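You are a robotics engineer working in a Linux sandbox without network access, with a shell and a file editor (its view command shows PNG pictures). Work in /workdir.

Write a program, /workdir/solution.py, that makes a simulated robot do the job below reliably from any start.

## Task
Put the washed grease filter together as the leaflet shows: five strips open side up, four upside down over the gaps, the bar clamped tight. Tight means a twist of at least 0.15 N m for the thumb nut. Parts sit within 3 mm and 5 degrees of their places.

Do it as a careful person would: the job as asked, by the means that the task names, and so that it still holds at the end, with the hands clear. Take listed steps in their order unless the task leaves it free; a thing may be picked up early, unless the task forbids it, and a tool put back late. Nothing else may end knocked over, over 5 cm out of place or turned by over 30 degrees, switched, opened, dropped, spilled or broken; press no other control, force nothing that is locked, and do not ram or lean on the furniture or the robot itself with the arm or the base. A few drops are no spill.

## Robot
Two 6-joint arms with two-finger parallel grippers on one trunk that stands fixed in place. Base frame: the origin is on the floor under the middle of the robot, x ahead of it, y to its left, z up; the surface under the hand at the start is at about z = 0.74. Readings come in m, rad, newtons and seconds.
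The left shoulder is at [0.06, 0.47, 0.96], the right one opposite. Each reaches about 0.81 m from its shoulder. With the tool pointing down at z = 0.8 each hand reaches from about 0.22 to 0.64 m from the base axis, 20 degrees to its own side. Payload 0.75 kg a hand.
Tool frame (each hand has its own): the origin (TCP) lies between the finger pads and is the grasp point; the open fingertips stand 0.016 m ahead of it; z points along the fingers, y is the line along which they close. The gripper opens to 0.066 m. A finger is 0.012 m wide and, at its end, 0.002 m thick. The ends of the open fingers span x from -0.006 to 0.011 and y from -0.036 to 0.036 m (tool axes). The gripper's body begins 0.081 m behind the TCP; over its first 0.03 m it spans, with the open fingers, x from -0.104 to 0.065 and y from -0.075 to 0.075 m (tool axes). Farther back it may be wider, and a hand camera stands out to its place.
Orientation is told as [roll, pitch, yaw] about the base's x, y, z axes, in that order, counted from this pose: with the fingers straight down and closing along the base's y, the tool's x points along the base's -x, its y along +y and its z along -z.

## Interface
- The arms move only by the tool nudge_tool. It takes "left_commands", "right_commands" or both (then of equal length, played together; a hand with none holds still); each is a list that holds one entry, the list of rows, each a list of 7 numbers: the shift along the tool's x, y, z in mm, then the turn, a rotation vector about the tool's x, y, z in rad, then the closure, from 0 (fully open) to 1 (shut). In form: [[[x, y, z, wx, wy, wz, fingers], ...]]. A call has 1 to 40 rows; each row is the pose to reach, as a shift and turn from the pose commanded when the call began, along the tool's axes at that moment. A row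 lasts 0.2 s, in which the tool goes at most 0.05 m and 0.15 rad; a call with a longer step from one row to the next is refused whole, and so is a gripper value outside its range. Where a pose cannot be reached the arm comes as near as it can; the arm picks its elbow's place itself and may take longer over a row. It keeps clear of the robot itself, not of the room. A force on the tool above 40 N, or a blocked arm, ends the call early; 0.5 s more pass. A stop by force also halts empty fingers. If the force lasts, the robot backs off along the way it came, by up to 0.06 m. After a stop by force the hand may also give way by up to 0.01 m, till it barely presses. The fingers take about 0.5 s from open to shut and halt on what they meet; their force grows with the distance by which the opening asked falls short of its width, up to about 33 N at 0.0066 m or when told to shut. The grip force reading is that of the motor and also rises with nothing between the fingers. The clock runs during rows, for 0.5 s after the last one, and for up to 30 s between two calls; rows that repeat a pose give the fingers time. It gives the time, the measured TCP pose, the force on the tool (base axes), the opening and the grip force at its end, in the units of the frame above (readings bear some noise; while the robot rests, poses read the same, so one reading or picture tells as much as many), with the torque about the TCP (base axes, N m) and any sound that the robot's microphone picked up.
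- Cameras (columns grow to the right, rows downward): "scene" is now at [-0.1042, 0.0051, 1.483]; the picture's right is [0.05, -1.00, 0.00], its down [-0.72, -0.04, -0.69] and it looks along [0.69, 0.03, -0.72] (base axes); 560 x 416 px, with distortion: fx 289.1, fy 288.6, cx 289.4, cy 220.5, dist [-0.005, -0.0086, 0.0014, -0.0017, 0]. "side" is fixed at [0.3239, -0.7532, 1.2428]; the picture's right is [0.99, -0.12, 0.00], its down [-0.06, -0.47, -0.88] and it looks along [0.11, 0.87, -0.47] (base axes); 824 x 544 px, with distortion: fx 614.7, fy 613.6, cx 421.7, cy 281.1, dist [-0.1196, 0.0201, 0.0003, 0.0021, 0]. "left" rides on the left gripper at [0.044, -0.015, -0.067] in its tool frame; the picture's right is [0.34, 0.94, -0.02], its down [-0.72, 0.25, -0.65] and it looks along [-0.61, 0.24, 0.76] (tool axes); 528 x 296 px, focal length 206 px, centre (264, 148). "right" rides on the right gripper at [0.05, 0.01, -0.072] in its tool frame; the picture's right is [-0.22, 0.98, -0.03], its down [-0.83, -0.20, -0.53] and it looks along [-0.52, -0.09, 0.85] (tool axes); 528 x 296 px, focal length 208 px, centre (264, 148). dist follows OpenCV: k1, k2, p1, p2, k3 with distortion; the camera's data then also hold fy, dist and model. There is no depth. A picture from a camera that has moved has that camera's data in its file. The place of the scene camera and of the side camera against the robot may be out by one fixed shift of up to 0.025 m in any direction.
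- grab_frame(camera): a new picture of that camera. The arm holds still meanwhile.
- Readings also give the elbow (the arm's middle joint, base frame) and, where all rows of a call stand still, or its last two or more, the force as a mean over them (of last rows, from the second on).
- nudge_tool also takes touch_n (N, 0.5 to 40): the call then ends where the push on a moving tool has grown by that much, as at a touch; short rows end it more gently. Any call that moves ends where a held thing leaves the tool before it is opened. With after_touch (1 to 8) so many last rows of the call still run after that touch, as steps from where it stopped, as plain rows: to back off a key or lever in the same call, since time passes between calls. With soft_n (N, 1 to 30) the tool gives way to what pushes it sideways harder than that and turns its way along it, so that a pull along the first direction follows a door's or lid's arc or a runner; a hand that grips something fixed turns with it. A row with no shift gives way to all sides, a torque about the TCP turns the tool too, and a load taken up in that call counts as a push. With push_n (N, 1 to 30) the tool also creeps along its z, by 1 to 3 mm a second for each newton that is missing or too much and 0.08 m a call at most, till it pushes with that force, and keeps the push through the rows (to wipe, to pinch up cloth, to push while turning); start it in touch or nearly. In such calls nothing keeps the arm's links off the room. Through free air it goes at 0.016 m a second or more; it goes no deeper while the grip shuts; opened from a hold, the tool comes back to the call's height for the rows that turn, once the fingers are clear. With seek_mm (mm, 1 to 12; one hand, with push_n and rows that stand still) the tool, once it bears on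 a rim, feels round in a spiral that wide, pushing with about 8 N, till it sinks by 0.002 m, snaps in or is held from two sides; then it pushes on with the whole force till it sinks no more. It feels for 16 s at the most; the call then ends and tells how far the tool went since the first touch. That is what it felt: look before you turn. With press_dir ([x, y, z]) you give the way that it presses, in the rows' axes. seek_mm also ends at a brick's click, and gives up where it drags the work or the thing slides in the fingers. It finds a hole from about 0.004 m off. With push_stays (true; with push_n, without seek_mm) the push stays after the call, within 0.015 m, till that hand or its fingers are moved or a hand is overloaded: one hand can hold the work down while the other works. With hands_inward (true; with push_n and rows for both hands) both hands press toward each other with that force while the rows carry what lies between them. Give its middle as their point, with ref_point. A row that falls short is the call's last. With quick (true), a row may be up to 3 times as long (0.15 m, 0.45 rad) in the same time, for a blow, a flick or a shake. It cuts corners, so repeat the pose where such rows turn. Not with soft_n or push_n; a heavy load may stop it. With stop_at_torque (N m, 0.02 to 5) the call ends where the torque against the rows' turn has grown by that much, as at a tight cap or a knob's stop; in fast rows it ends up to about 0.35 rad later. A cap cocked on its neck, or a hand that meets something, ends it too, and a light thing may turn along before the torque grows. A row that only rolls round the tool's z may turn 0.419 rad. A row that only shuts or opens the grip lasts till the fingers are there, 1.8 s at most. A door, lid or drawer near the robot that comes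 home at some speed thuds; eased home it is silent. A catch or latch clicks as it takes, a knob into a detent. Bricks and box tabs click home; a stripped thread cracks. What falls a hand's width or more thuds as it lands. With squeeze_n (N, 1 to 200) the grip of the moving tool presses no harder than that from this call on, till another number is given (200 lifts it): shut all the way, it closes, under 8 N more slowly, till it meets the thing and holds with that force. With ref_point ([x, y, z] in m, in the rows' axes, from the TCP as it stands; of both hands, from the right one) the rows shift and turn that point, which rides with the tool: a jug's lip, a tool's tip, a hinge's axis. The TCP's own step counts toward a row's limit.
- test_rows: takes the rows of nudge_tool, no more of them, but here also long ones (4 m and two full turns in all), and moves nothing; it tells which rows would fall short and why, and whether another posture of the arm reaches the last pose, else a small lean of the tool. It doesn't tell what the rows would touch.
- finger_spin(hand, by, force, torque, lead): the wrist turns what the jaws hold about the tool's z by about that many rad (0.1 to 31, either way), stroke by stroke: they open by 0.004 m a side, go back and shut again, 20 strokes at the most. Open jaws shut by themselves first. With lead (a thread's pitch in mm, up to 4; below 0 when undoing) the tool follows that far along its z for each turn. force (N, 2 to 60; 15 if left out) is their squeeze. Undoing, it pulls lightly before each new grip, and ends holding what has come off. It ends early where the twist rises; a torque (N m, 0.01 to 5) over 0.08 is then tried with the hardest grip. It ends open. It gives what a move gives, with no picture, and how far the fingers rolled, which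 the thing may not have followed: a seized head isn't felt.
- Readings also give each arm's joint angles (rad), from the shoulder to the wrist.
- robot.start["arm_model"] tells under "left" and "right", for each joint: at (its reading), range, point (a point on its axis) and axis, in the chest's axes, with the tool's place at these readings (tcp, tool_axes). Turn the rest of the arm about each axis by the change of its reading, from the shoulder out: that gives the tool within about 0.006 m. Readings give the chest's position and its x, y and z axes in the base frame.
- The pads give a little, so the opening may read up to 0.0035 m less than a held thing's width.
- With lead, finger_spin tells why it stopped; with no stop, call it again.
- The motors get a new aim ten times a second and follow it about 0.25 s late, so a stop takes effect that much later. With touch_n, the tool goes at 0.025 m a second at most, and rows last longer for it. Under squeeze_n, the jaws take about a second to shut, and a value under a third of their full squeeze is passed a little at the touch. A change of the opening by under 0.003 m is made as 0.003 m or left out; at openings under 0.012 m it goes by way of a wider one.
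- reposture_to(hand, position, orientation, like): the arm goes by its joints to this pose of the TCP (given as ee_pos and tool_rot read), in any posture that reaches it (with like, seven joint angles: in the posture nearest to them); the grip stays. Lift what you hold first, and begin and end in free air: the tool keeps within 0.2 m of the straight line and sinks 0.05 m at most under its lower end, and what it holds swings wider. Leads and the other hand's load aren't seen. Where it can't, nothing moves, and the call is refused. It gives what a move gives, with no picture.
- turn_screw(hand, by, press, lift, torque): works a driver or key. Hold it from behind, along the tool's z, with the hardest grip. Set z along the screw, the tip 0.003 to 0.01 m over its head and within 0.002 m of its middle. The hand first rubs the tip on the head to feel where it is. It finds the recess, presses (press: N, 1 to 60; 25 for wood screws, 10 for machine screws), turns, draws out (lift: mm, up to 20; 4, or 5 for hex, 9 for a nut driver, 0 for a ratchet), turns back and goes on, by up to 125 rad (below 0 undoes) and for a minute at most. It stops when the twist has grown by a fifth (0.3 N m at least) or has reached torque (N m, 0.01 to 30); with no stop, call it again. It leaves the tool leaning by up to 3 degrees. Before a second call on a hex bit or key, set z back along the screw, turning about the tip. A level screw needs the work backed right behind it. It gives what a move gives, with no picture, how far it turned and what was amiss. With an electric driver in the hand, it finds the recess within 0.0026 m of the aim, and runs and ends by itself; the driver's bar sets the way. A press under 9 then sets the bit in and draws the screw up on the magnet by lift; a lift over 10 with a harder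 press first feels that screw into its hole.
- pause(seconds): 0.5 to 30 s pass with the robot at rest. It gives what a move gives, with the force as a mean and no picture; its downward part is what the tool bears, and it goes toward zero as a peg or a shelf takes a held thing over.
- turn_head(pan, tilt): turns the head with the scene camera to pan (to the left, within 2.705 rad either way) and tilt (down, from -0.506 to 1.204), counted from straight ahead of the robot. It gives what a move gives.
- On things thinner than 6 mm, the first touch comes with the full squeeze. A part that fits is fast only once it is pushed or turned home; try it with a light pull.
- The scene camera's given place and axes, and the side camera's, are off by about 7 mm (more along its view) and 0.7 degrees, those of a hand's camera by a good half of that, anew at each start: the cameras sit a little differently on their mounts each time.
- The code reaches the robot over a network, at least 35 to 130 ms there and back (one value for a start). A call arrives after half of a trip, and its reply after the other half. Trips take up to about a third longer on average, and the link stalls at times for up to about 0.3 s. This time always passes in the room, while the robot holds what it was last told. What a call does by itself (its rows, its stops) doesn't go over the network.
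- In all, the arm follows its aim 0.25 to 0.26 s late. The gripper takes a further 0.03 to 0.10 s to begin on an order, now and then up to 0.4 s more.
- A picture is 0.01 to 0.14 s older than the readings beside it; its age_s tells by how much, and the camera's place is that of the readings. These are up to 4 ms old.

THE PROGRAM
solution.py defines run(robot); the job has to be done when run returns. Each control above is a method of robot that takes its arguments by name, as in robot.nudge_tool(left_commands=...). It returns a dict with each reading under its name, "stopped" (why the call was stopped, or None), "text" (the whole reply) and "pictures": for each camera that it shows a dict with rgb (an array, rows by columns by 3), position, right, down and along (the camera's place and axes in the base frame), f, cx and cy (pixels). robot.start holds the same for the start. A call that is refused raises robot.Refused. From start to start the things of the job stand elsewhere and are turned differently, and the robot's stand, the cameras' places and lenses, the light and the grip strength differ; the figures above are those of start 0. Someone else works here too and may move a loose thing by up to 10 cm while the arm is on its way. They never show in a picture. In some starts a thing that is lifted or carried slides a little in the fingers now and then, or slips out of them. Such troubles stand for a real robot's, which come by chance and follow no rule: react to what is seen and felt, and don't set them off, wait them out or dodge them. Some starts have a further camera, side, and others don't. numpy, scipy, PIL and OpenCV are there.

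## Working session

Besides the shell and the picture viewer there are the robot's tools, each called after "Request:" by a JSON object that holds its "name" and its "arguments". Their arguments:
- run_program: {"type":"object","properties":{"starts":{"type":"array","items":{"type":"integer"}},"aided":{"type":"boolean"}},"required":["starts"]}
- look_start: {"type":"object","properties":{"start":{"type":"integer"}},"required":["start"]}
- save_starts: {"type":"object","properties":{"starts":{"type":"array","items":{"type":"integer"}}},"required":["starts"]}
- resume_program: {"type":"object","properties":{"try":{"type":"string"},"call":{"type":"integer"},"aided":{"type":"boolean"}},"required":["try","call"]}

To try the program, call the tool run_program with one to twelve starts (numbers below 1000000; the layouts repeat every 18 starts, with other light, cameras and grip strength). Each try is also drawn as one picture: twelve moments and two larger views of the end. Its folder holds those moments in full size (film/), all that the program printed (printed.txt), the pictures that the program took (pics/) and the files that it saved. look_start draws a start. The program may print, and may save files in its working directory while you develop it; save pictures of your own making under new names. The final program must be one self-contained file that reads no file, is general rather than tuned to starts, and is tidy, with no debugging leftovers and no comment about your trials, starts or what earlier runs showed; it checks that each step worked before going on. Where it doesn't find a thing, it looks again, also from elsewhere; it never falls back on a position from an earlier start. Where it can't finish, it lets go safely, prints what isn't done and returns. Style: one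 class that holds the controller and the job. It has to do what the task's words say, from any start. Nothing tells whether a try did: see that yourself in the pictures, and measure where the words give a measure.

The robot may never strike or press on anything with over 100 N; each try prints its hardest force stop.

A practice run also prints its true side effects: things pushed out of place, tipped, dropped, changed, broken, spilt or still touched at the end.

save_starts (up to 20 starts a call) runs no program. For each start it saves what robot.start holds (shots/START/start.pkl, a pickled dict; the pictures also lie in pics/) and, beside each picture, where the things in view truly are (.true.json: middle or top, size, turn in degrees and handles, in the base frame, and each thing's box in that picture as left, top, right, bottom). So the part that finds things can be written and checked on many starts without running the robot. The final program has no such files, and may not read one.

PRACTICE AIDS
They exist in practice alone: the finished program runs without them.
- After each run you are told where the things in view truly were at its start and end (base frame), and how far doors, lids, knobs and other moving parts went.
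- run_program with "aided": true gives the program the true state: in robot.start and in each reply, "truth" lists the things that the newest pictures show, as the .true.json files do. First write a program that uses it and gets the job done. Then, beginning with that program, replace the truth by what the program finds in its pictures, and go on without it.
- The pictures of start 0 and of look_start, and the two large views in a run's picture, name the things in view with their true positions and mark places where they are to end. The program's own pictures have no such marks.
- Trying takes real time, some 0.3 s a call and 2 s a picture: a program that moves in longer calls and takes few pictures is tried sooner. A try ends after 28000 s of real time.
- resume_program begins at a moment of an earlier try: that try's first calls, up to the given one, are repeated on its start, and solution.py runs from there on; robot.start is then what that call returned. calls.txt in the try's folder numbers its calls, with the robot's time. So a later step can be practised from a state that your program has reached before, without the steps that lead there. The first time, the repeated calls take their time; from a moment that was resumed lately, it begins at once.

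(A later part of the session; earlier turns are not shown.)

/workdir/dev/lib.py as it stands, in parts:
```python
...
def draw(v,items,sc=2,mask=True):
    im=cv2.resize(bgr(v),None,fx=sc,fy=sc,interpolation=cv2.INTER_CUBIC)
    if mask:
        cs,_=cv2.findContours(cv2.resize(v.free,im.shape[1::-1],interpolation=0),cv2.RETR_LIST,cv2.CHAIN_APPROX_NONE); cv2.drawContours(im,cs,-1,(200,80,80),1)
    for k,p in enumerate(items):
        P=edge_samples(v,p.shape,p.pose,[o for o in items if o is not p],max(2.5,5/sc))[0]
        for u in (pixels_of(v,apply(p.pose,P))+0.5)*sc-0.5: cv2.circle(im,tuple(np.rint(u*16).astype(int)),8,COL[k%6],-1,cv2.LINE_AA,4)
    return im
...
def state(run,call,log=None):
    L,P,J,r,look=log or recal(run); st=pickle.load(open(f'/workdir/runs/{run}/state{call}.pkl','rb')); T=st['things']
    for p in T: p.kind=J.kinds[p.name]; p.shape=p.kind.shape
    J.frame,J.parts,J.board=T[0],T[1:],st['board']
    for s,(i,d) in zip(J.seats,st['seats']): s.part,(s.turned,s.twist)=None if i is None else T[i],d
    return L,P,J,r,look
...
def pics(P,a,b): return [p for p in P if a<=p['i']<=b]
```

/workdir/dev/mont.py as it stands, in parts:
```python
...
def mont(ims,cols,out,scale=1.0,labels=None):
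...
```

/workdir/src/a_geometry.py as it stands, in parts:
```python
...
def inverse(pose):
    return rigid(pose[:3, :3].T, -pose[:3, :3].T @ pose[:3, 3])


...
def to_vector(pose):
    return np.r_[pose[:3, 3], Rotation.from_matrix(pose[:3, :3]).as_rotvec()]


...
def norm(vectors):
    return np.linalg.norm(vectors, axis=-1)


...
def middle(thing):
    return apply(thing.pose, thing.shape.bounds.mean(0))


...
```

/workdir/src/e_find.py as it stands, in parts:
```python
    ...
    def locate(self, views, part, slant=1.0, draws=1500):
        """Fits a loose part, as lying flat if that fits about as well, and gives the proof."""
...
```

```bash
cd /workdir && cat src/h_nuts.py dev/harness.py dev/mk.sh dev/e2.py dev/e3.py dev/ed.py dev/sum.sh dev/ctx.sh dev/lib.py; ls runs | tail -30
```

```text
    # ------------------------------------------------------------ the nuts

    def twist(self, hand):
        """The torque against a clockwise turn, with the wrist's own friction in it."""
        return self.reading[f"{hand}_wrist_torque"][2]

    def stroke(self, hand, seat, press):
        """Grips a nut with the wrist wound back and turns it as far as it goes freely."""
        nut, grasp, side = seat.part, seat.part.kind.grasps[0], HANDS[hand]
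        sunk = min(seat.turned / (2 * np.pi) * NUT.lead, FRAME.thread - FRAME.tight)
        nut.pose = shift(z=-self.size * sunk) @ self.seat_pose(seat)
        angles = backward(self.arms[hand].chain, nut.pose @ grasp.pose, self.angles(hand))
        nut.pose = nut.pose @ turn(z=2.75 - side * (angles - self.arms[hand].offsets)[5])
        self.grip_on_frame(hand, nut, grasp)
        self.arms[hand].part, start = None, self.angles(hand)[5]
        way = [shift(z=-press) @ nut.pose @ turn(z=-angle) @ grasp.pose for angle in np.linspace(0, 5.3, 40)]
        free = self.follow(hand, way, may_stop=True, stop_at_torque=TWIST.stop)
        seat.turned += abs(self.angles(hand)[5] - start)
        return free

    def pull_tight(self, hand, idle):
        """Turns on in small steps, and gives the greatest twist that two readings in a row show."""
        step, twists = shift(*TIP) @ turn(z=0.02) @ shift(*-TIP), [0.0]
        while len(twists) < (20 if max(twists) > TWIST.felt else 8) and min(twists[-2:]) < TWIST.aim:
            self.send(hand, [self.arms[hand].command @ step] * 3)
            twists.append(self.twist(hand) - idle)
        DEBUG('   twists', np.round(twists, 2), 'idle %.2f' % idle)  #D
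        return np.minimum(twists[1:], twists[:-1]).max()

    def screw_on(self, seat):
        """Runs a nut down its stud stroke by stroke, and tightens it."""
        nut, place = seat.part, self.seat_pose(seat)
        hand = self.nearest_hand(place)
        DEBUG('SCREW', hand, 'call', len(self.robot.log)); SAVE(self)  #D
        self.watch(OTHER[hand], self.frame.pose[:3, 3], place)
        idle, twists = [], []
        for _ in range(24):
            if self.stroke(hand, seat, 0.002 + 0.003 * sum(twist > TWIST.felt for twist in twists)):
                idle.append(self.twist(hand))
                self.let_go(hand)
                continue
            twists.append(self.pull_tight(hand, np.median(idle or 0.15)))
            self.set_gap(hand, self.arms[hand].grasp.opening)
            self.withdraw(hand)
            if twists[-1] >= TWIST.aim or sum(twist > TWIST.felt for twist in twists) == 3:
                break
        views = self.look_over(hand, place[:3, 3])
        self.track_frame(views, 0.006)
        proof, nut.pose = best_fit(views, nut.shape, [(nut.pose, spread(0.0005, 0.003, 0.01, 0.001))],
                                   self.things(nut), 0)
        height = nut.pose[2, 3] - self.level - self.size * FRAME.tight
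        DEBUG('   NUT turns %.1f proof %.2f height %.1f' % (seat.turned / 6.283, proof, height * 1000), np.round(idle, 2), np.round(twists, 2), TRUE(self, seat))  #D
        if proof < 0.45 or height > 0.003:
            seat.turned = 0.0
            raise Setback("a nut hasn't run down its stud")
        seat.twist = max(twists, default=0.0)
        if seat.twist < TWIST.enough:
            raise Setback("a nut hasn't come tight")

    # ------------------------------------------------------------ the job

    def assemble(self):
        for _ in range(45):
            slack = [seat for seat in self.seats
                     if seat.name == "nut" and seat.part and seat.twist < TWIST.enough]
            if slack:
                self.screw_on(slack[0])
            elif not self.stages():
                return
            elif move := self.plan_next():
                self.make(move)
            else:
                raise Setback(f"neither hand can bring a {self.stages()[0][0].name} to its place")
        raise Setback("the parts don't stay in their places")

    def free_hands(self):
        """Lays down what is still held where it came from, and leaves both hands open above it."""
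        for hand, arm in self.arms.items():
            if arm.part is self.frame or (arm.part and self.gap(hand) < 0.5 * arm.grasp.width):
                arm.part = None
            if not arm.part:
                self.set_gap(hand, self.gap(hand) + 0.007)
            self.withdraw(hand)
        for hand, arm in self.arms.items():
            if arm.part:
                self.park(OTHER[hand])
                self.lay_down(hand, arm.origin)
            self.set_gap(hand, OPEN)

    def attempt(self, *steps):
        try:
            for step in steps:
                step()
        except (Setback, self.robot.Refused) as setback:
            print(f"Setback: {setback}")
            DEBUG('   at call', len(self.robot.log) - 1); self.seats and SAVE(self)  #D
            return False
        return True

    def run(self):
        for _ in range(MAX_SETBACKS):
            preparing = () if self.seats else (self.get_ready,)
            if self.attempt(self.free_hands, *preparing, self.take_stock, self.assemble):
                break
        for _ in range(3):
            if self.attempt(self.free_hands, *(functools.partial(self.park, hand) for hand in HANDS)):
                break
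        undone = [f"a {seat.name} isn't {'tight' if seat.part else 'in its place'}" for seat in self.seats
                  if not seat.part or (seat.name == "nut" and seat.twist < TWIST.enough)]
        if undone or not self.seats:
            print("Not done:", "; ".join(undone) or "nothing is put together")
        else:
            print("The filter is put together and both nuts are tight.")


# ======== dev harness
import pickle as _pk, time as _tm, traceback as _tb
np.set_printoptions(precision=2, suppress=True, linewidth=200)
DEBUG = print
class _Logged:
    def __init__(s, robot):
        s.r = robot; s.start = robot.start; s.Refused = robot.Refused; s.last = robot.start; s.tag = ''
        s.log = [dict(robot.start, tag='start')]; s.truth = robot.start.get('truth'); s.job = None
    def __getattr__(s, name):
        if name == 'tf': raise AttributeError(name)
        def call(**kw):
            o = getattr(s.r, name)(**kw)
            if 't' in o: s.last = o
            if name == 'grab_frame' and o.get('truth') is not None: s.truth = o['truth']
            d = {k: v for k, v in s.last.items() if k not in ('pictures', 'arm_model')}; d.update(o); d.update(tag=s.tag, call=name, kw=kw)
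            s.log.append(d); return o
        return call
def run(robot):
    r = _Logged(robot); t0 = _tm.time(); c0 = _tm.process_time()
    try:
        main(r)
    except BaseException:
        print(_tb.format_exc())
    _pk.dump(r.log, open('log.pkl', 'wb'))
    if r.job is not None: _pk.dump((r.job.arms, r.job.size, r.job.frame, r.job.level), open('cal.pkl', 'wb'))
    print('calls', len(r.log), 'pics', sum(d.get('call') == 'grab_frame' for d in r.log), 'real %.0f cpu %.0f robot %.0f' % (_tm.time() - t0, _tm.process_time() - c0, r.last['t']))
_NAMES = {'lower strip': 'baffle strip', 'upper strip': 'baffle strip', 'bar': 'clamp bar', 'nut': 'thumb nut', 'frame': 'filter frame'}
def ERR(J, p):
    """estimate minus truth, both relative to the frame, mm in base axes"""
    tr = J.robot.truth
    if not tr: return ''
    f = [t for t in tr if t['name'] == 'filter frame']
    if f: J.robot.tf = f[0]
    f = J.robot.tf if hasattr(J.robot, 'tf') else J.robot.start['truth'][0]
    c = apply(p.pose, (0, 0, p.kind.shape.bounds[1, 2] / 2))
    T = [t for t in tr + J.robot.start['truth'] if t['name'] == _NAMES.get(p.kind.name, 'baffle strip' if 'strip' in p.kind.name else 'thumb nut')]
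    t = min(T, key=lambda t: norm(c - t['centre']))
    e = c - J.frame.pose[:3, 3] - (t['centre'] - np.r_[f['centre'][:2], f['foot_top_z'][0]])
    return 'err %s tilt %.0f/%d' % ((e * 1000).round(1), np.degrees(np.arccos(min(1, p.pose[2, 2]))), t['tilt'])
def TRUE(J, seat):
    """true offset of the nearest part from its seat, in frame axes (mm), z = centre over the frame's foot"""
    tr = J.robot.truth
    if not tr or not hasattr(J.robot, 'tf'): return ''
    f = J.robot.tf; F = shift(*f['centre'][:2], f['foot_top_z'][0]) @ turn(z=heading(J.frame.pose))
    T = [t for t in tr if t['name'] == _NAMES[seat.name] and (seat.name != 'upper strip' or t['tilt'] > 90)]
    if not T: return ''
    t = min(T, key=lambda t: norm(apply(inverse(F), t['centre']) - seat.pose[:3, 3]))
    return 'TRUE %s' % ((apply(inverse(F), t['centre']) - seat.pose[:3, 3] * (1, 1, 0)) * 1000).round(1)
def SAVE(J):
    def slim(p): return Record(**{k: v for k, v in vars(p).items() if k not in ('kind', 'shape', 'picks', 'name')}, name=p.kind.name)
    idx = lambda p: None if p is None else [q is p for q in J.things()].index(True)
    st = dict(arms={h: Record(**dict(vars(a), part=idx(a.part))) for h, a in J.arms.items()}, size=J.size, level=J.level, board=J.board,
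              things=[slim(p) for p in J.things()], seats=[(idx(s.part), (s.turned, s.twist)) for s in J.seats])
    _pk.dump(st, open('state%d.pkl' % (len(J.robot.log) - 1 + getattr(J, 'base', 0)), 'wb'))
def LOAD(r):
    import base64, zlib
    st = _pk.loads(zlib.decompress(base64.b64decode(STATE))); J = r.job = FilterAssembly.__new__(FilterAssembly); J.base = BASE; J.phantoms = []; J.mishaps = []
    J.robot, J.reading, J.arms, J.size, J.level, J.board = r, r.start, st['arms'], st['size'], st['level'], st['board']
    J.kinds, J.seats = kinds_of(J.size), seats_of(J.size); T = st['things']
    for p in T: p.kind = J.kinds[p.name]; p.shape = p.kind.shape
    J.frame, J.parts = T[0], T[1:]
    for s, (i, d) in zip(J.seats, st['seats']): s.part, (s.turned, s.twist) = None if i is None else T[i], d or (0, 0)
    for a in J.arms.values(): a.part = None if a.part is None else T[a.part]
    return J
#!/bin/bash
# mk.sh experiment.py [run call]
cat /workdir/src/*.py /workdir/dev/harness.py "$1" > /workdir/solution.py
if [ -n "$2" ]; then python3 -c "
import base64,zlib
print('STATE =',base64.b64encode(zlib.compress(open('/workdir/runs/$2/state$3.pkl','rb').read()))); print('BASE = $3')" >> /workdir/solution.py; fi
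python3 -m py_compile /workdir/solution.py && rm -rf /workdir/__pycache__
python3 -m pyflakes /workdir/solution.py 2>/dev/null | grep -v STATE | head
MAX_SETBACKS=5
def main(r):
    J=r.job=FilterAssembly(r); J.run(); print('\n'*1+' '*2500)
MAX_SETBACKS=3
def main(r):
    J=LOAD(r); J.assemble()
import glob
def sub(old,new,count=1):
    hits=[f for f in glob.glob('/workdir/src/*.py') if old in open(f).read()]
    assert len(hits)==1,(hits,old[:60])
    s=open(hits[0]).read(); assert count==0 or s.count(old)==count,(s.count(old),old[:60])
    open(hits[0],'w').write(s.replace(old,new))
def redef(name,new):
    """replace a whole def (function or method) by new text"""
    import re
    for f in glob.glob('/workdir/src/*.py'):
        s=open(f).read(); m=re.search(r'^( *)def %s\('%name,s,re.M)
        if m:
            lines=s[m.start():].split('\n'); n=1; last=1
            while n<len(lines) and (not lines[n].strip() or len(lines[n])-len(lines[n].lstrip())>len(m.group(1))):
                n+=1
                if lines[n-1].strip(): last=n
            rest='\n'.join(lines[last:])
            new=new.strip('\n')
            open(f,'w').write(s[:m.start()]+(new+'\n'+rest if new else rest.lstrip('\n'))); return
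    raise KeyError(name)
#!/bin/bash
for d in /workdir/runs/$1_start*; do echo "== $(basename $d) moves $(grep -c MOVE $d/printed.txt) holds $(grep -c '   hold' $d/printed.txt)"; grep -E "Setback|at call|Not done|Traceback|Error|UNSEAT|SOUND|NUT|The filter" $d/printed.txt | sed -e 's/; the commanded pose.*//' | cut -c1-150 | sed -z 's/\n   at call/ @/g'; done
#!/bin/bash
# ctx.sh run_start call : the move that led to the setback at call
awk -v c="at call $2\$" '/^MOVE|^SCREW/{buf=""} {buf=buf"\n"$0} $0~c{print buf; exit}' /workdir/runs/$1/printed.txt | grep -v -E "^ *$|   [lunb] 0" | cut -c1-120
import sys,time,pickle,glob,os
sys.path.insert(0,'/workdir/dev')
from mont import mont
exec(compile(''.join(open(f).read() for f in sorted(glob.glob('/workdir/src/*.py'))),'core','exec'))
np.set_printoptions(precision=2,suppress=True,linewidth=200)
cv2.setNumThreads(1)
def load(run):
    L=pickle.load(open(f'/workdir/runs/{run}/log.pkl','rb')); P=[]
    for o in L[1:]:
        if 'taken' in o and o.get('pictures'):
            (c,p),=o['pictures'].items(); P.append(dict(cam=c,tag=o['tag'],pic=p,o=o,img=p['rgb'][...,::-1].copy()))
    return L,P
def bgr(v):
    return np.uint8(255*cv2.cvtColor(v.lab/np.float32([1,1.5,1.5]),cv2.COLOR_Lab2BGR).clip(0,1))
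COL=[(0,255,0),(255,255,0),(0,0,255),(255,0,255),(0,255,255),(255,128,0)]
def draw(v,items,sc=2,mask=True):
    im=cv2.resize(bgr(v),None,fx=sc,fy=sc,interpolation=cv2.INTER_CUBIC)
    if mask:
        cs,_=cv2.findContours(cv2.resize(v.free,im.shape[1::-1],interpolation=0),cv2.RETR_LIST,cv2.CHAIN_APPROX_NONE); cv2.drawContours(im,cs,-1,(200,80,80),1)
    for k,p in enumerate(items):
        P=edge_samples(v,p.shape,p.pose,[o for o in items if o is not p],max(2.5,5/sc))[0]
        for u in (pixels_of(v,apply(p.pose,P))+0.5)*sc-0.5: cv2.circle(im,tuple(np.rint(u*16).astype(int)),8,COL[k%6],-1,cv2.LINE_AA,4)
    return im
def rd(o,h): return rigid(Rotation.from_euler('xyz',o[h+'_tool_rot']).as_matrix(),o[h+'_ee_pos'])@DOWN

import json
def shot(k):
    return pickle.load(open(f'/workdir/shots/{k}/start.pkl','rb')), json.load(open(f'/workdir/shots/{k}/pics/000_scene.true.json'))
DEBUG=print
class Fake:
    def __init__(s,L): s.start=L[0]
    def grab_frame(s,camera): return s.next
def replay(run):
    L,P=load(run); r=Fake(L); J=FilterAssembly(r)
    def look(p):
        J.reading=r.next=p['o']; return J.look(p['cam'])
    return L,P,J,r,look
def calibrated(k):
    L,P,J,r,look=replay(f'005_start{k}'); J.arms,J.size,J.frame,J.level=pickle.load(open(f'/workdir/dev/cal{k}.pkl','rb'))
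    return L,P,J,r,look
def tpose(t):
    T=shift(*t['centre'])@turn(z=np.radians(t['yaw']))
    if t['name']=='baffle strip': return T@turn(z=np.pi/2)@turn(x=np.pi*(t['tilt']>90))
    if t['name'] in('clamp bar','filter frame','thumb nut'): T[2,3]=t['foot_top_z'][0]
    return T
def crop(v,items,c,w,h,sc):
    im=draw(v,items,sc,False); u=np.int32(pixels_of(v,np.array(c))*sc); im=cv2.copyMakeBorder(im,h,h,w,w,0)
    return im[max(0,u[1]+h//2):u[1]+h+h//2,max(0,u[0]+w//2):u[0]+w+w//2]
def ba(G,make,free,items,root,its=10):
    """items: Record(v,size,pose,expected,others)"""
    for it in range(its):
        w=1.5 if it<3 else 0.8
        Hs=np.eye(len(free))*1e4; bs=np.zeros(len(free)); sc=[]
        sh0=make(1.0); shs=[]
        for k in free:
            setattr(G,k,getattr(G,k)+1e-5); shs.append((make(1.0).edges-sh0.edges)/1e-5); setattr(G,k,getattr(G,k)-1e-5)
        for e in items:
            sh=make(e.size); f=refine([e.v],sh,e.pose,root,e.others,expected=e.expected,widths=(w,)); e.pose=f.pose
            if f.count<8: continue
            sc.append(f.score)
            P,D,_=edge_samples(e.v,sh,e.pose,e.others,3); u,n=edge_normals(e.v,e.pose,P,D); off,st=edge_peaks(e.v,u,n,np.ceil(2.5*w+1))
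            vo=st*np.exp(-.5*(off/w)**2); t=vo.sum(1); y=(vo*off).sum(1)/(t+1e-9); W=t/(t+.25)
            C=inverse(e.v.pose)@e.pose; S=apply(C,P); sl=n*e.v.focal/S[:,2:]; sl=np.c_[sl,-(sl*S[:,:2]).sum(1)/S[:,2]]@C[:3,:3]; Jc=np.c_[sl,np.cross(P,sl)]
            A=sh.edges[:,0]; B=sh.edges[:,1]-A; tt=(((P[:,None]-A)*B).sum(2)/(B*B).sum(1)).clip(0,1); d=norm(A+tt[...,None]*B-P[:,None]); i=d.argmin(1); tt=tt[np.arange(len(P)),i][:,None]; W=W*(d.min(1)<1e-6)
            Gm=np.array([((s[i,0]*(1-tt)+s[i,1]*tt)*e.size*sl).sum(1) for s in shs]).T
            Ai=np.linalg.inv((Jc.T*W)@Jc+np.linalg.inv(root@root.T)); Bm=(Gm.T*W)@Jc
            Hs+=(Gm.T*W)@Gm-Bm@Ai@Bm.T; bs+=(Gm.T*W)@y-Bm@Ai@((Jc.T*W)@y)
        for k,x in zip(free,np.linalg.solve(Hs,bs)): setattr(G,k,getattr(G,k)+1.5*x)
        if it in(0,its//2,its-1): print(round(np.mean(sc),3),' '.join(f'{k}={getattr(G,k)*1000:.2f}' for k in free))
def commands(L,h):
    c=rd(L[0],h)
    for o in L:
        kw=o.get('kw',{})
        if o.get('call')=='reposture_to' and kw['hand']==h: c=rd({h+'_tool_rot':kw['orientation'],h+'_ee_pos':kw['position']},h)
        if h+'_commands' in kw and o['call']=='nudge_tool':
            c=c@from_vector(np.array(kw[h+'_commands'][0][-1][:6])/np.repeat([1000,1],3))
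            if o['stopped']: c=rd(o,h)
        yield o,c
def recal(run):
    L,P,J,r,look=replay(run); J.arms,J.size,J.frame,J.level=pickle.load(open(f'/workdir/runs/{run}/cal.pkl','rb'))
    J.kinds,J.seats=kinds_of(J.size),seats_of(J.size); J.frame.kind=J.kinds['frame']; J.frame.shape=J.frame.kind.shape
    for p in P: p['i']=[k for k,o in enumerate(L) if o is p['o']][0]
    return L,P,J,r,look
def state(run,call,log=None):
    L,P,J,r,look=log or recal(run); st=pickle.load(open(f'/workdir/runs/{run}/state{call}.pkl','rb')); T=st['things']
    for p in T: p.kind=J.kinds[p.name]; p.shape=p.kind.shape
    J.frame,J.parts,J.board=T[0],T[1:],st['board']
    for s,(i,d) in zip(J.seats,st['seats']): s.part,(s.turned,s.twist)=None if i is None else T[i],d
    return L,P,J,r,look
def truths(k):
    T={}
    for f in glob.glob(f'/workdir/shots/{k}/pics/*.true.json'):
        for t in json.load(open(f))['things']: T[t['name'],tuple(t['centre'])]=t
    return list(T.values())

def pics(P,a,b): return [p for p in P if a<=p['i']<=b]
006_start2
007_start0
008_start1
009_start0
010_start0
010_start2
011_start0
011_start2
011_start8
012_start0
013_start0
014_start0
015_start0
016_start0
017_start1
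017_start2
017_start3
017_start4
017_start5
017_start8
018_start4
019_start10
019_start13
019_start15
019_start2
019_start3
019_start4
019_start5
019_start7
019_start8
```

```bash
cd /workdir && dev/sum.sh 019; du -sh runs; df -h . | tail -1
```

```text
== 019_start10 moves 24 holds 27
Setback: the lower strip won't go into its place @ 189
Setback: the lower strip won't go into its place @ 332
Setback: the left arm stopped short: stopped in row 7 (left hand): the held thing left the tool @ 722
   NUT turns 5.0 proof 0.66 height -0.2 [0.14 0.09 0.15 0.08 0.12] [0.31] TRUE [ 2.3  1.  42. ]
   NUT turns 5.0 proof 0.70 height -0.8 [0.12 0.08 0.11 0.09 0.05] [0.01 0.3 ] TRUE [-4.1 -2.8 42. ]
The filter is put together and both nuts are tight.
== 019_start13 moves 20 holds 16
Setback: the left arm stopped short: stopped in row 6 (left hand): the held thing left the tool @ 125
   NUT turns 7.6 proof 0.67 height -0.8 [0.08 0.1  0.11 0.18 0.18 0.13 0.37] [ 0.   -0.05 -0.04  0.25  0.28] TRUE [12.1  3.3 41. ]
   NUT turns 6.7 proof 0.70 height -0.6 [0.14 0.11 0.1  0.08 0.06 0.15 0.44] [-0.01  0.01  0.    0.04  0.33] TRUE [-2.2  3.3 41. ]
The filter is put together and both nuts are tight.
== 019_start15 moves 20 holds 26
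Setback: the lower strip won't go into its place @ 243
Setback: the lower strip won't go into its place @ 475
   UNSEATED 0.92 [-0.1 -2.1 -0.6  3.7 -1.   5.5] TRUE [ 3.2  1.3 21. ]
Setback: the fingers didn't get down round the nut @ 1018
Setback: the fingers didn't get down round the nut @ 1150
Setback: the frame isn't where it was @ 1278
Not done: a nut isn't tight; a nut isn't in its place
== 019_start2 moves 24 holds 36
Setback: the lower strip won't go into its place @ 265
   UNSEATED 0.88 [-0.4 -3.  -0.6  5.2  1.6  3.8] TRUE [ 2.3 -0.3 20. ]
   UNSEATED 0.86 [-0.3 -2.5 -0.5  5.3  2.   9.6] TRUE [ 2.2 -1.2 20. ]
   UNSEATED 0.78 [-0.8  2.6 -0.6 -3.6  3.9  0.6] TRUE [-2.9 -1.9 20. ]
   UNSEATED 0.79 [-0.7 -2.1 -0.2 -0.3  0.3 -3.8] TRUE [ 1.8 -1.5 20. ]
   UNSEATED 0.78 [-0.6  3.  -0.7 -2.8  3.6  3.5] TRUE [-2.8 -0.9 20. ]
   UNSEATED 0.78 [-0.7  2.9 -0.7 -2.6  3.1 -3.2] TRUE [-2.8 -0.8 20. ]
Setback: the left arm stopped short: stopped in row 4 (left hand): the held thing left the tool @ 786
Setback: the nut won't go into its place @ 912
   NUT turns 6.7 proof 0.67 height -0.9 [0.14 0.07 0.14 0.1  0.12 0.04 0.09] [-0.04  0.33] TRUE [-3.   4.1 43. ]
Setback: the nut won't go into its place @ 1205
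   NUT turns 6.6 proof 0.58 height -1.7 [0.04 0.11 0.08 0.12 0.11 0.1  0.11] [0.28] TRUE [ 6.  -8.8 43. ]
The filter is put together and both nuts are tight.
== 019_start3 moves 20 holds 26
   UNSEATED 0.90 [ 0.7 -2.1 -0.3  3.8  0.7  4.7] TRUE [ 2.7  0.8 18. ]
Setback: the bar isn't where it was @ 528
Setback: the nut won't go into its place @ 724
Setback: the frame isn't where it was @ 949
Setback: the fingers didn't close on the nut @ 1027
Setback: the fingers didn't close on the nut @ 1106
Not done: a nut isn't tight; a nut isn't in its place
== 019_start4 moves 21 holds 24
Setback: the lower strip won't go into its place @ 260
Setback: the lower strip has turned too far in the fingers @ 418
   NUT turns 6.5 proof 0.62 height -1.3 [0.15 0.04 0.08 0.09 0.13 0.1  0.11] [0.29] TRUE [ 3.7 -1.7 41. ]
Setback: the fingers didn't get down round the nut @ 894
   NUT turns 6.4 proof 0.67 height -0.5 [0.15 0.11 0.09 0.14 0.05 0.08 0.09] [0.27] TRUE [-3.1 -1.8 41. ]
The filter is put together and both nuts are tight.
== 019_start5 moves 9 holds 5
Setback: the right arm stopped short: stopped in row 9 (right hand): the held thing left the tool @ 282
Setback: neither hand can bring a lower strip to its place @ 349
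Setback: neither hand can bring a lower strip to its place @ 416
Setback: neither hand can bring a lower strip to its place @ 483
Setback: neither hand can bring a lower strip to its place @ 550
Not done: a lower strip isn't in its place; a lower strip isn't in its place; a upper strip isn't in its place; a upper strip isn't in its place; a up
== 019_start7 moves 12 holds 2
Setback: the lower strip isn't where it was @ 179
Setback: the lower strip isn't where it was @ 259
Setback: the lower strip isn't where it was @ 337
Setback: the lower strip isn't where it was @ 416
Setback: the lower strip isn't where it was @ 500
Not done: a lower strip isn't in its place; a lower strip isn't in its place; a lower strip isn't in its place; a upper strip isn't in its place; a up
== 019_start8 moves 22 holds 21
Setback: the lower strip has turned too far in the fingers @ 158
Setback: the fingers didn't close on the lower strip @ 242
   UNSEATED 0.82 [-0.6 -2.6 -0.2  6.6  0.3  0.4] TRUE [ 3.2 -1.  18. ]
   UNSEATED 0.86 [-0.6 -2.4 -0.   5.8  0.8 -8.9] TRUE [ 2.8 -0.4 18. ]
   UNSEATED 0.91 [-0.3 -2.5  0.1  5.1  0.8 -6.8] TRUE [ 2.8 -0.3 18. ]
   UNSEATED 0.91 [-0.2 -2.8  0.1  6.1  0.7 -2.4] TRUE [ 2.9  0.6 18. ]
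   UNSEATED 0.90 [ -0.1  -2.1  -0.    4.8   0.6 -11.7] TRUE [ 1.3  0.9 18. ]
   UNSEATED 0.85 [  0.1  -2.    0.    1.8  -1.4 -10.1] TRUE [ 0.9  0.9 18. ]
Setback: the fingers didn't close on the nut @ 1163
Setback: the frame isn't where it was @ 1288
Setback: the fingers didn't get down round the nut @ 1380
Not done: a nut isn't tight; a nut isn't in its place
3.7G	runs
/dev/vda        252G  5.5G   76G   7% /
```

```bash
cd /workdir && dev/ctx.sh 019_start10 189; dev/ctx.sh 019_start8 158; dev/ctx.sh 019_start2 265; ls runs/019_start10 | head -50
```

```text
MOVE lower strip left cost 0.0 lean 0.00 [0. 0. 5.] seat 49 call 129
   found err [-12.3  -2.8  -1. ] tilt 0/0 0.81 0.81 moved 4.1
   settle 2 [1.  0.7 1.1]
   down [-0.3  0.6  0.4]
   gap 30.2 of 31.1 32.9
   hold 0.71 [ 0.8 -0.9 -0.9 10.5 11.1 -1.2] err [-14.1  -3.2   0.3] tilt 1/1
   frame 0.64 431 [ 0.2  0.4 -0.3]
   settle 4 [-0.  -0.  -0.4  0.1 -0.6 -0.5]
   in [ 0.6 -1.3  2. ] [0.8, -1.1, 5.0]
   in [ 3.8 -0.8 12.1] [-2.3, 2.4, 23.8]
   hold 0.67 [  -1.1    0.4   -0.3   -5.2 -152.     8. ] err [-13.7  -2.2  -1.8] tilt 8/10
   frame 0.65 433 [-0.1  0.1  0.9]
   settle 3 [ 0.5  0.9 -0.2  0.5  1.  -0.5]
   in [ 1.  -1.4  2.1] [-7.1, 2.8, 2.9]
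   in [ 0.5 -3.8 11.1] [-12.9, 4.9, 18.3]
   hold 0.76 [   3.3    0.2    0.8    7.1 -155.8   -8.4] err [-16.9  -3.3  -5.8] tilt 17/19
   frame 0.64 429 [ 0.1 -0.1 -1.1]
   settle 3 [ 0.3 -0.5 -0.4  0.3 -0.4 -0.1]
   in [-0.2 -2.4  3.3] [-7.8, 2.5, 2.5]
   in [-0.3 -5.  11.5] [-13.5, 4.3, 17.7]
   hold 0.73 [  -0.8   -0.1    0.    -3.5 -145.8   -1.7] err [-15.1  -2.6  -8.3] tilt 25/28
   frame 0.63 466 [ 0. -0. -0.]
   settle 2 [ 0.6 -0.5  1.   0.5 -0.5  1.1]
   in [ 0.5 -1.2  3. ] [-7.0, 1.9, 3.8]
   in [-1.7 -3.6 11.5] [-13.8, 5.7, 16.2]
   hold 0.71 [   0.4   -0.2    0.8    1.8 -155.1  -17.9] err [-14.7  -3.3 -11.1] tilt 34/37
   frame 0.65 461 [-0.1 -0.1  0.1]
   settle 5 [ 0.5 -0.1  1.2  0.5 -0.1  1.3]
   in [-0.5 -2.6  3.4] [-8.8, 3.1, 3.5]
   in [-2.8 -4.4 12.1] [-15.2, 4.4, 16.8]
Setback: the lower strip won't go into its place
   at call 189
MOVE lower strip left cost 0.0 lean 0.00 [0. 0. 3.] seat 44 call 123
   found err [-5.9  1.2  0.2] tilt 0/0 0.74 0.74 moved 5.8
   settle 1 [0.3 0.3 0.4]
   down [-0.5 -0.1  0. ]
   gap 27.2 of 28.1 20.7
   hold 0.74 [-0.1 -0.2  0.7  5.3  5.2 -5. ] err [-5.  -0.4  2. ] tilt 1/0
   frame 0.64 555 [0.7 0.1 0.7]
   settle 3 [-0.5  0.3 -0.1 -0.4 -0.  -0.9]
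   in [-0.6 -1.1  1.9] [-10.8, 10.4, 2.3]
   in [-0.3 -4.3 11.4] [-13.1, 12.3, 10.8]
   hold 0.71 [  -1.4   -0.2   -1.4   17.2 -110.9   -5.5] err [-2.1 -2.2 -0.7] tilt 6/8
   frame 0.66 561 [-2.4 -1.8  6. ]
   settle 5 [ 1.7 -0.1  0.1  1.6  0.2  0.7]
   in [-0.6 -1.9  3.9] [-12.9, 13.6, 2.9]
   in [-0.5 -5.8 11.9] [-13.8, 11.4, 9.2]
   hold 0.67 [   2.    -0.6    0.2   17.  -102.1    1.6] err [-2.8 -3.7 -0.3] tilt 12/14
   frame 0.66 573 [-3.4 -3.2  3.2]
Setback: the lower strip has turned too far in the fingers
   at call 158
MOVE lower strip left cost 1.1 lean 0.00 [  0. -15.   5.] seat 99 call 206
   found err [-4.  -6.3 -0.9] tilt 0/0 0.84 0.84 moved 5.8
   settle 4 [-0.  -0.1 -0.3]
   down [0.9 0.4 0.6]
   gap 1.1 of 1.3 28.5
   hold 0.74 [ -5.2  -0.1   1.6 115.2  -5.   -3.2] err [-0.  -0.4 -3.1] tilt 6/1
   frame 0.54 488 [-0.1 -0.3 -2.5]
   settle 3 [-0.  -0.3 -0.7 -0.  -0.4 -0.9]
   in [1.3 0.4 1.9] [-6.9, 5.6, 1.0]
   in [-0.6  0.5  6.3] [-12.6, 8.6, 9.1]
   hold 0.69 [ -0.4   0.   -0.8   7.4 -11.5   1.7] err [ 0.4  0.3 -2.8] tilt 7/0
   frame 0.56 527 [ 0.2 -0.2 -0.5]
   settle 1 [-0.   0.4  0.9 -0.1  0.4  1.6]
   in [1.6 0.7 3.2] [-7.0, 6.3, 2.1]
   in [-1.  -0.1  7.3] [-12.2, 9.2, 10.3]
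   hold 0.71 [  0.1  -0.2   0.1  -3.5 -14.7  -1. ] err [-0.6 -0.1 -2.5] tilt 7/1
   frame 0.55 523 [-0.6  0.  -0.1]
   settle 4 [-0.4 -0.5  0.5 -0.4  0.2  0.1]
   in [1.9 0.4 2.9] [-6.0, 4.9, 1.4]
   in [-0.8 -0.3  7.1] [-11.9, 8.7, 9.0]
   hold 0.71 [ -0.1   0.1  -0.1   8.8 -11.    2. ] err [-0.3 -0.6 -2.5] tilt 7/1
   frame 0.55 511 [-0.8 -0.4  1.5]
   settle 1 [0.2 0.4 0.5 0.2 0.5 0.5]
   in [2.4 0.8 2.1] [-6.4, 5.9, 0.6]
   in [-0.1 -0.1  8. ] [-13.0, 8.7, 12.4]
   hold 0.70 [ -0.4  -0.1   0.    2.8 -13.4  -1. ] err [ 0.2 -0.4 -2.6] tilt 8/2
   frame 0.54 527 [-0.7 -0.3  1.5]
   settle 4 [-0.7  0.5  0.9 -0.7  0.4  0.6]
   in [3.6 1.  2.5] [-5.9, 5.4, 3.3]
   in [ 0.9 -0.7  7.8] [-13.4, 8.7, 9.3]
Setback: the lower strip won't go into its place
   at call 265
cal.pkl
calls.txt
film
film.png
log.pkl
pics
printed.txt
solution.py
state1006.pkl
state1024.pkl
state1062.pkl
state122.pkl
state128.pkl
state189.pkl
state269.pkl
state275.pkl
state332.pkl
state408.pkl
state435.pkl
state465.pkl
state493.pkl
state523.pkl
state551.pkl
state567.pkl
state593.pkl
state610.pkl
state639.pkl
state656.pkl
state690.pkl
state710.pkl
state722.pkl
state788.pkl
state817.pkl
state849.pkl
state866.pkl
state884.pkl
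state911.pkl
```

```bash
cd /workdir && export OMP_NUM_THREADS=1 && cat dev/mont.py && cat > dev/t8.py <<'E'
from lib import *
L,P,J,r,look=state('019_start10',128)
ps=pics(P,129,146)
print([(p['i'],p['cam']) for p in ps])
vs=[look(p) for p in ps]
print([ (t['name'],t['centre'],t['yaw'],t['tilt']) for t in ps[0]['o']['truth']])
tool=vs[1].tool
part=min(J.parts,key=lambda p:norm((middle(p)-tool[:3,3])[:2]))
import copy
old=Record(**vars(part))
print(J.locate(vs[:2],part), to_vector(inverse(old.pose)@part.pose)*1000)
ims=[draw(v,[part]) for v in vs[:2]]+[draw(v,[]) for v in vs[2:6]]
mont(ims,2,'v/a.png')
E
cd dev && python3 t8.py
```

```text
import sys,cv2,numpy as np
def mont(ims,cols,out,scale=1.0,labels=None):
    ims=[cv2.resize(i,None,fx=scale,fy=scale,interpolation=cv2.INTER_CUBIC if scale>1 else cv2.INTER_AREA) if scale!=1 else i.copy() for i in ims]
    h=max(i.shape[0] for i in ims); w=max(i.shape[1] for i in ims)
    rows=(len(ims)+cols-1)//cols
    o=np.zeros((rows*h,cols*w,3),np.uint8)
    for k,i in enumerate(ims):
        if i.ndim==2: i=cv2.cvtColor(i,cv2.COLOR_GRAY2BGR)
        if labels: cv2.putText(i,str(labels[k]),(4,i.shape[0]-6),0,0.5,(0,255,255),1)
        o[k//cols*h:k//cols*h+i.shape[0],k%cols*w:k%cols*w+i.shape[1]]=i
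    cv2.imwrite(out,o)
if __name__=='__main__':
    mont([cv2.imread(f) for f in sys.argv[4:]],int(sys.argv[2]),sys.argv[1],float(sys.argv[3]),[f.split('/')[-1] for f in sys.argv[4:]])
[(130, 'left'), (132, 'left'), (139, 'left'), (141, 'left'), (142, 'right')]
[('filter frame', [0.429, 0.203, 0.785], -80.0, 0), ('baffle strip', [0.376, 0.368, 0.77], 100.0, 0), ('baffle strip', [0.377, 0.418, 0.77], 100.0, 0), ('baffle strip', [0.374, 0.473, 0.77], 104.0, 0), ('baffle strip', [0.456, 0.566, 0.77], -69.0, 0), ('baffle strip', [0.266, 0.59, 0.767], 123.0, 11), ('baffle strip', [0.456, 0.034, 0.77], -87.0, 180), ('baffle strip', [0.46, -0.034, 0.77], -81.0, 180), ('baffle strip', [0.478, -0.082, 0.77], -83.0, 180), ('baffle strip', [0.475, -0.149, 0.77], -70.0, 180), ('clamp bar', [0.304, 0.152, 0.775], 100.0, 0), ('thumb nut', [0.225, 0.427, 0.77], 44.0, 0), ('thumb nut', [0.517, -0.199, 0.758], -3.0, 0), ('filter parts board', [0.388, 0.196, 0.755], -80.0, 0), ('leaflet', [0.705, 0.185, 0.882], -78.0, 0)]
0.8098346307352968 [-4.13 -0.16 -0.01 -0.06 -0.   -0.69]
```

```bash
cd /workdir && ls dev/v v | head; sed -i "s#'v/a.png'#'/workdir/v/a.png'#" dev/t8.py && cd dev && OMP_NUM_THREADS=1 python3 t8.py >/dev/null
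```

```text
v:
a.png
b.png
o1.txt
o2.txt
plan0.png
plan1.png
plan10.png
plan13.png
plan2.pngls: cannot access 'dev/v': No such file or directory
```

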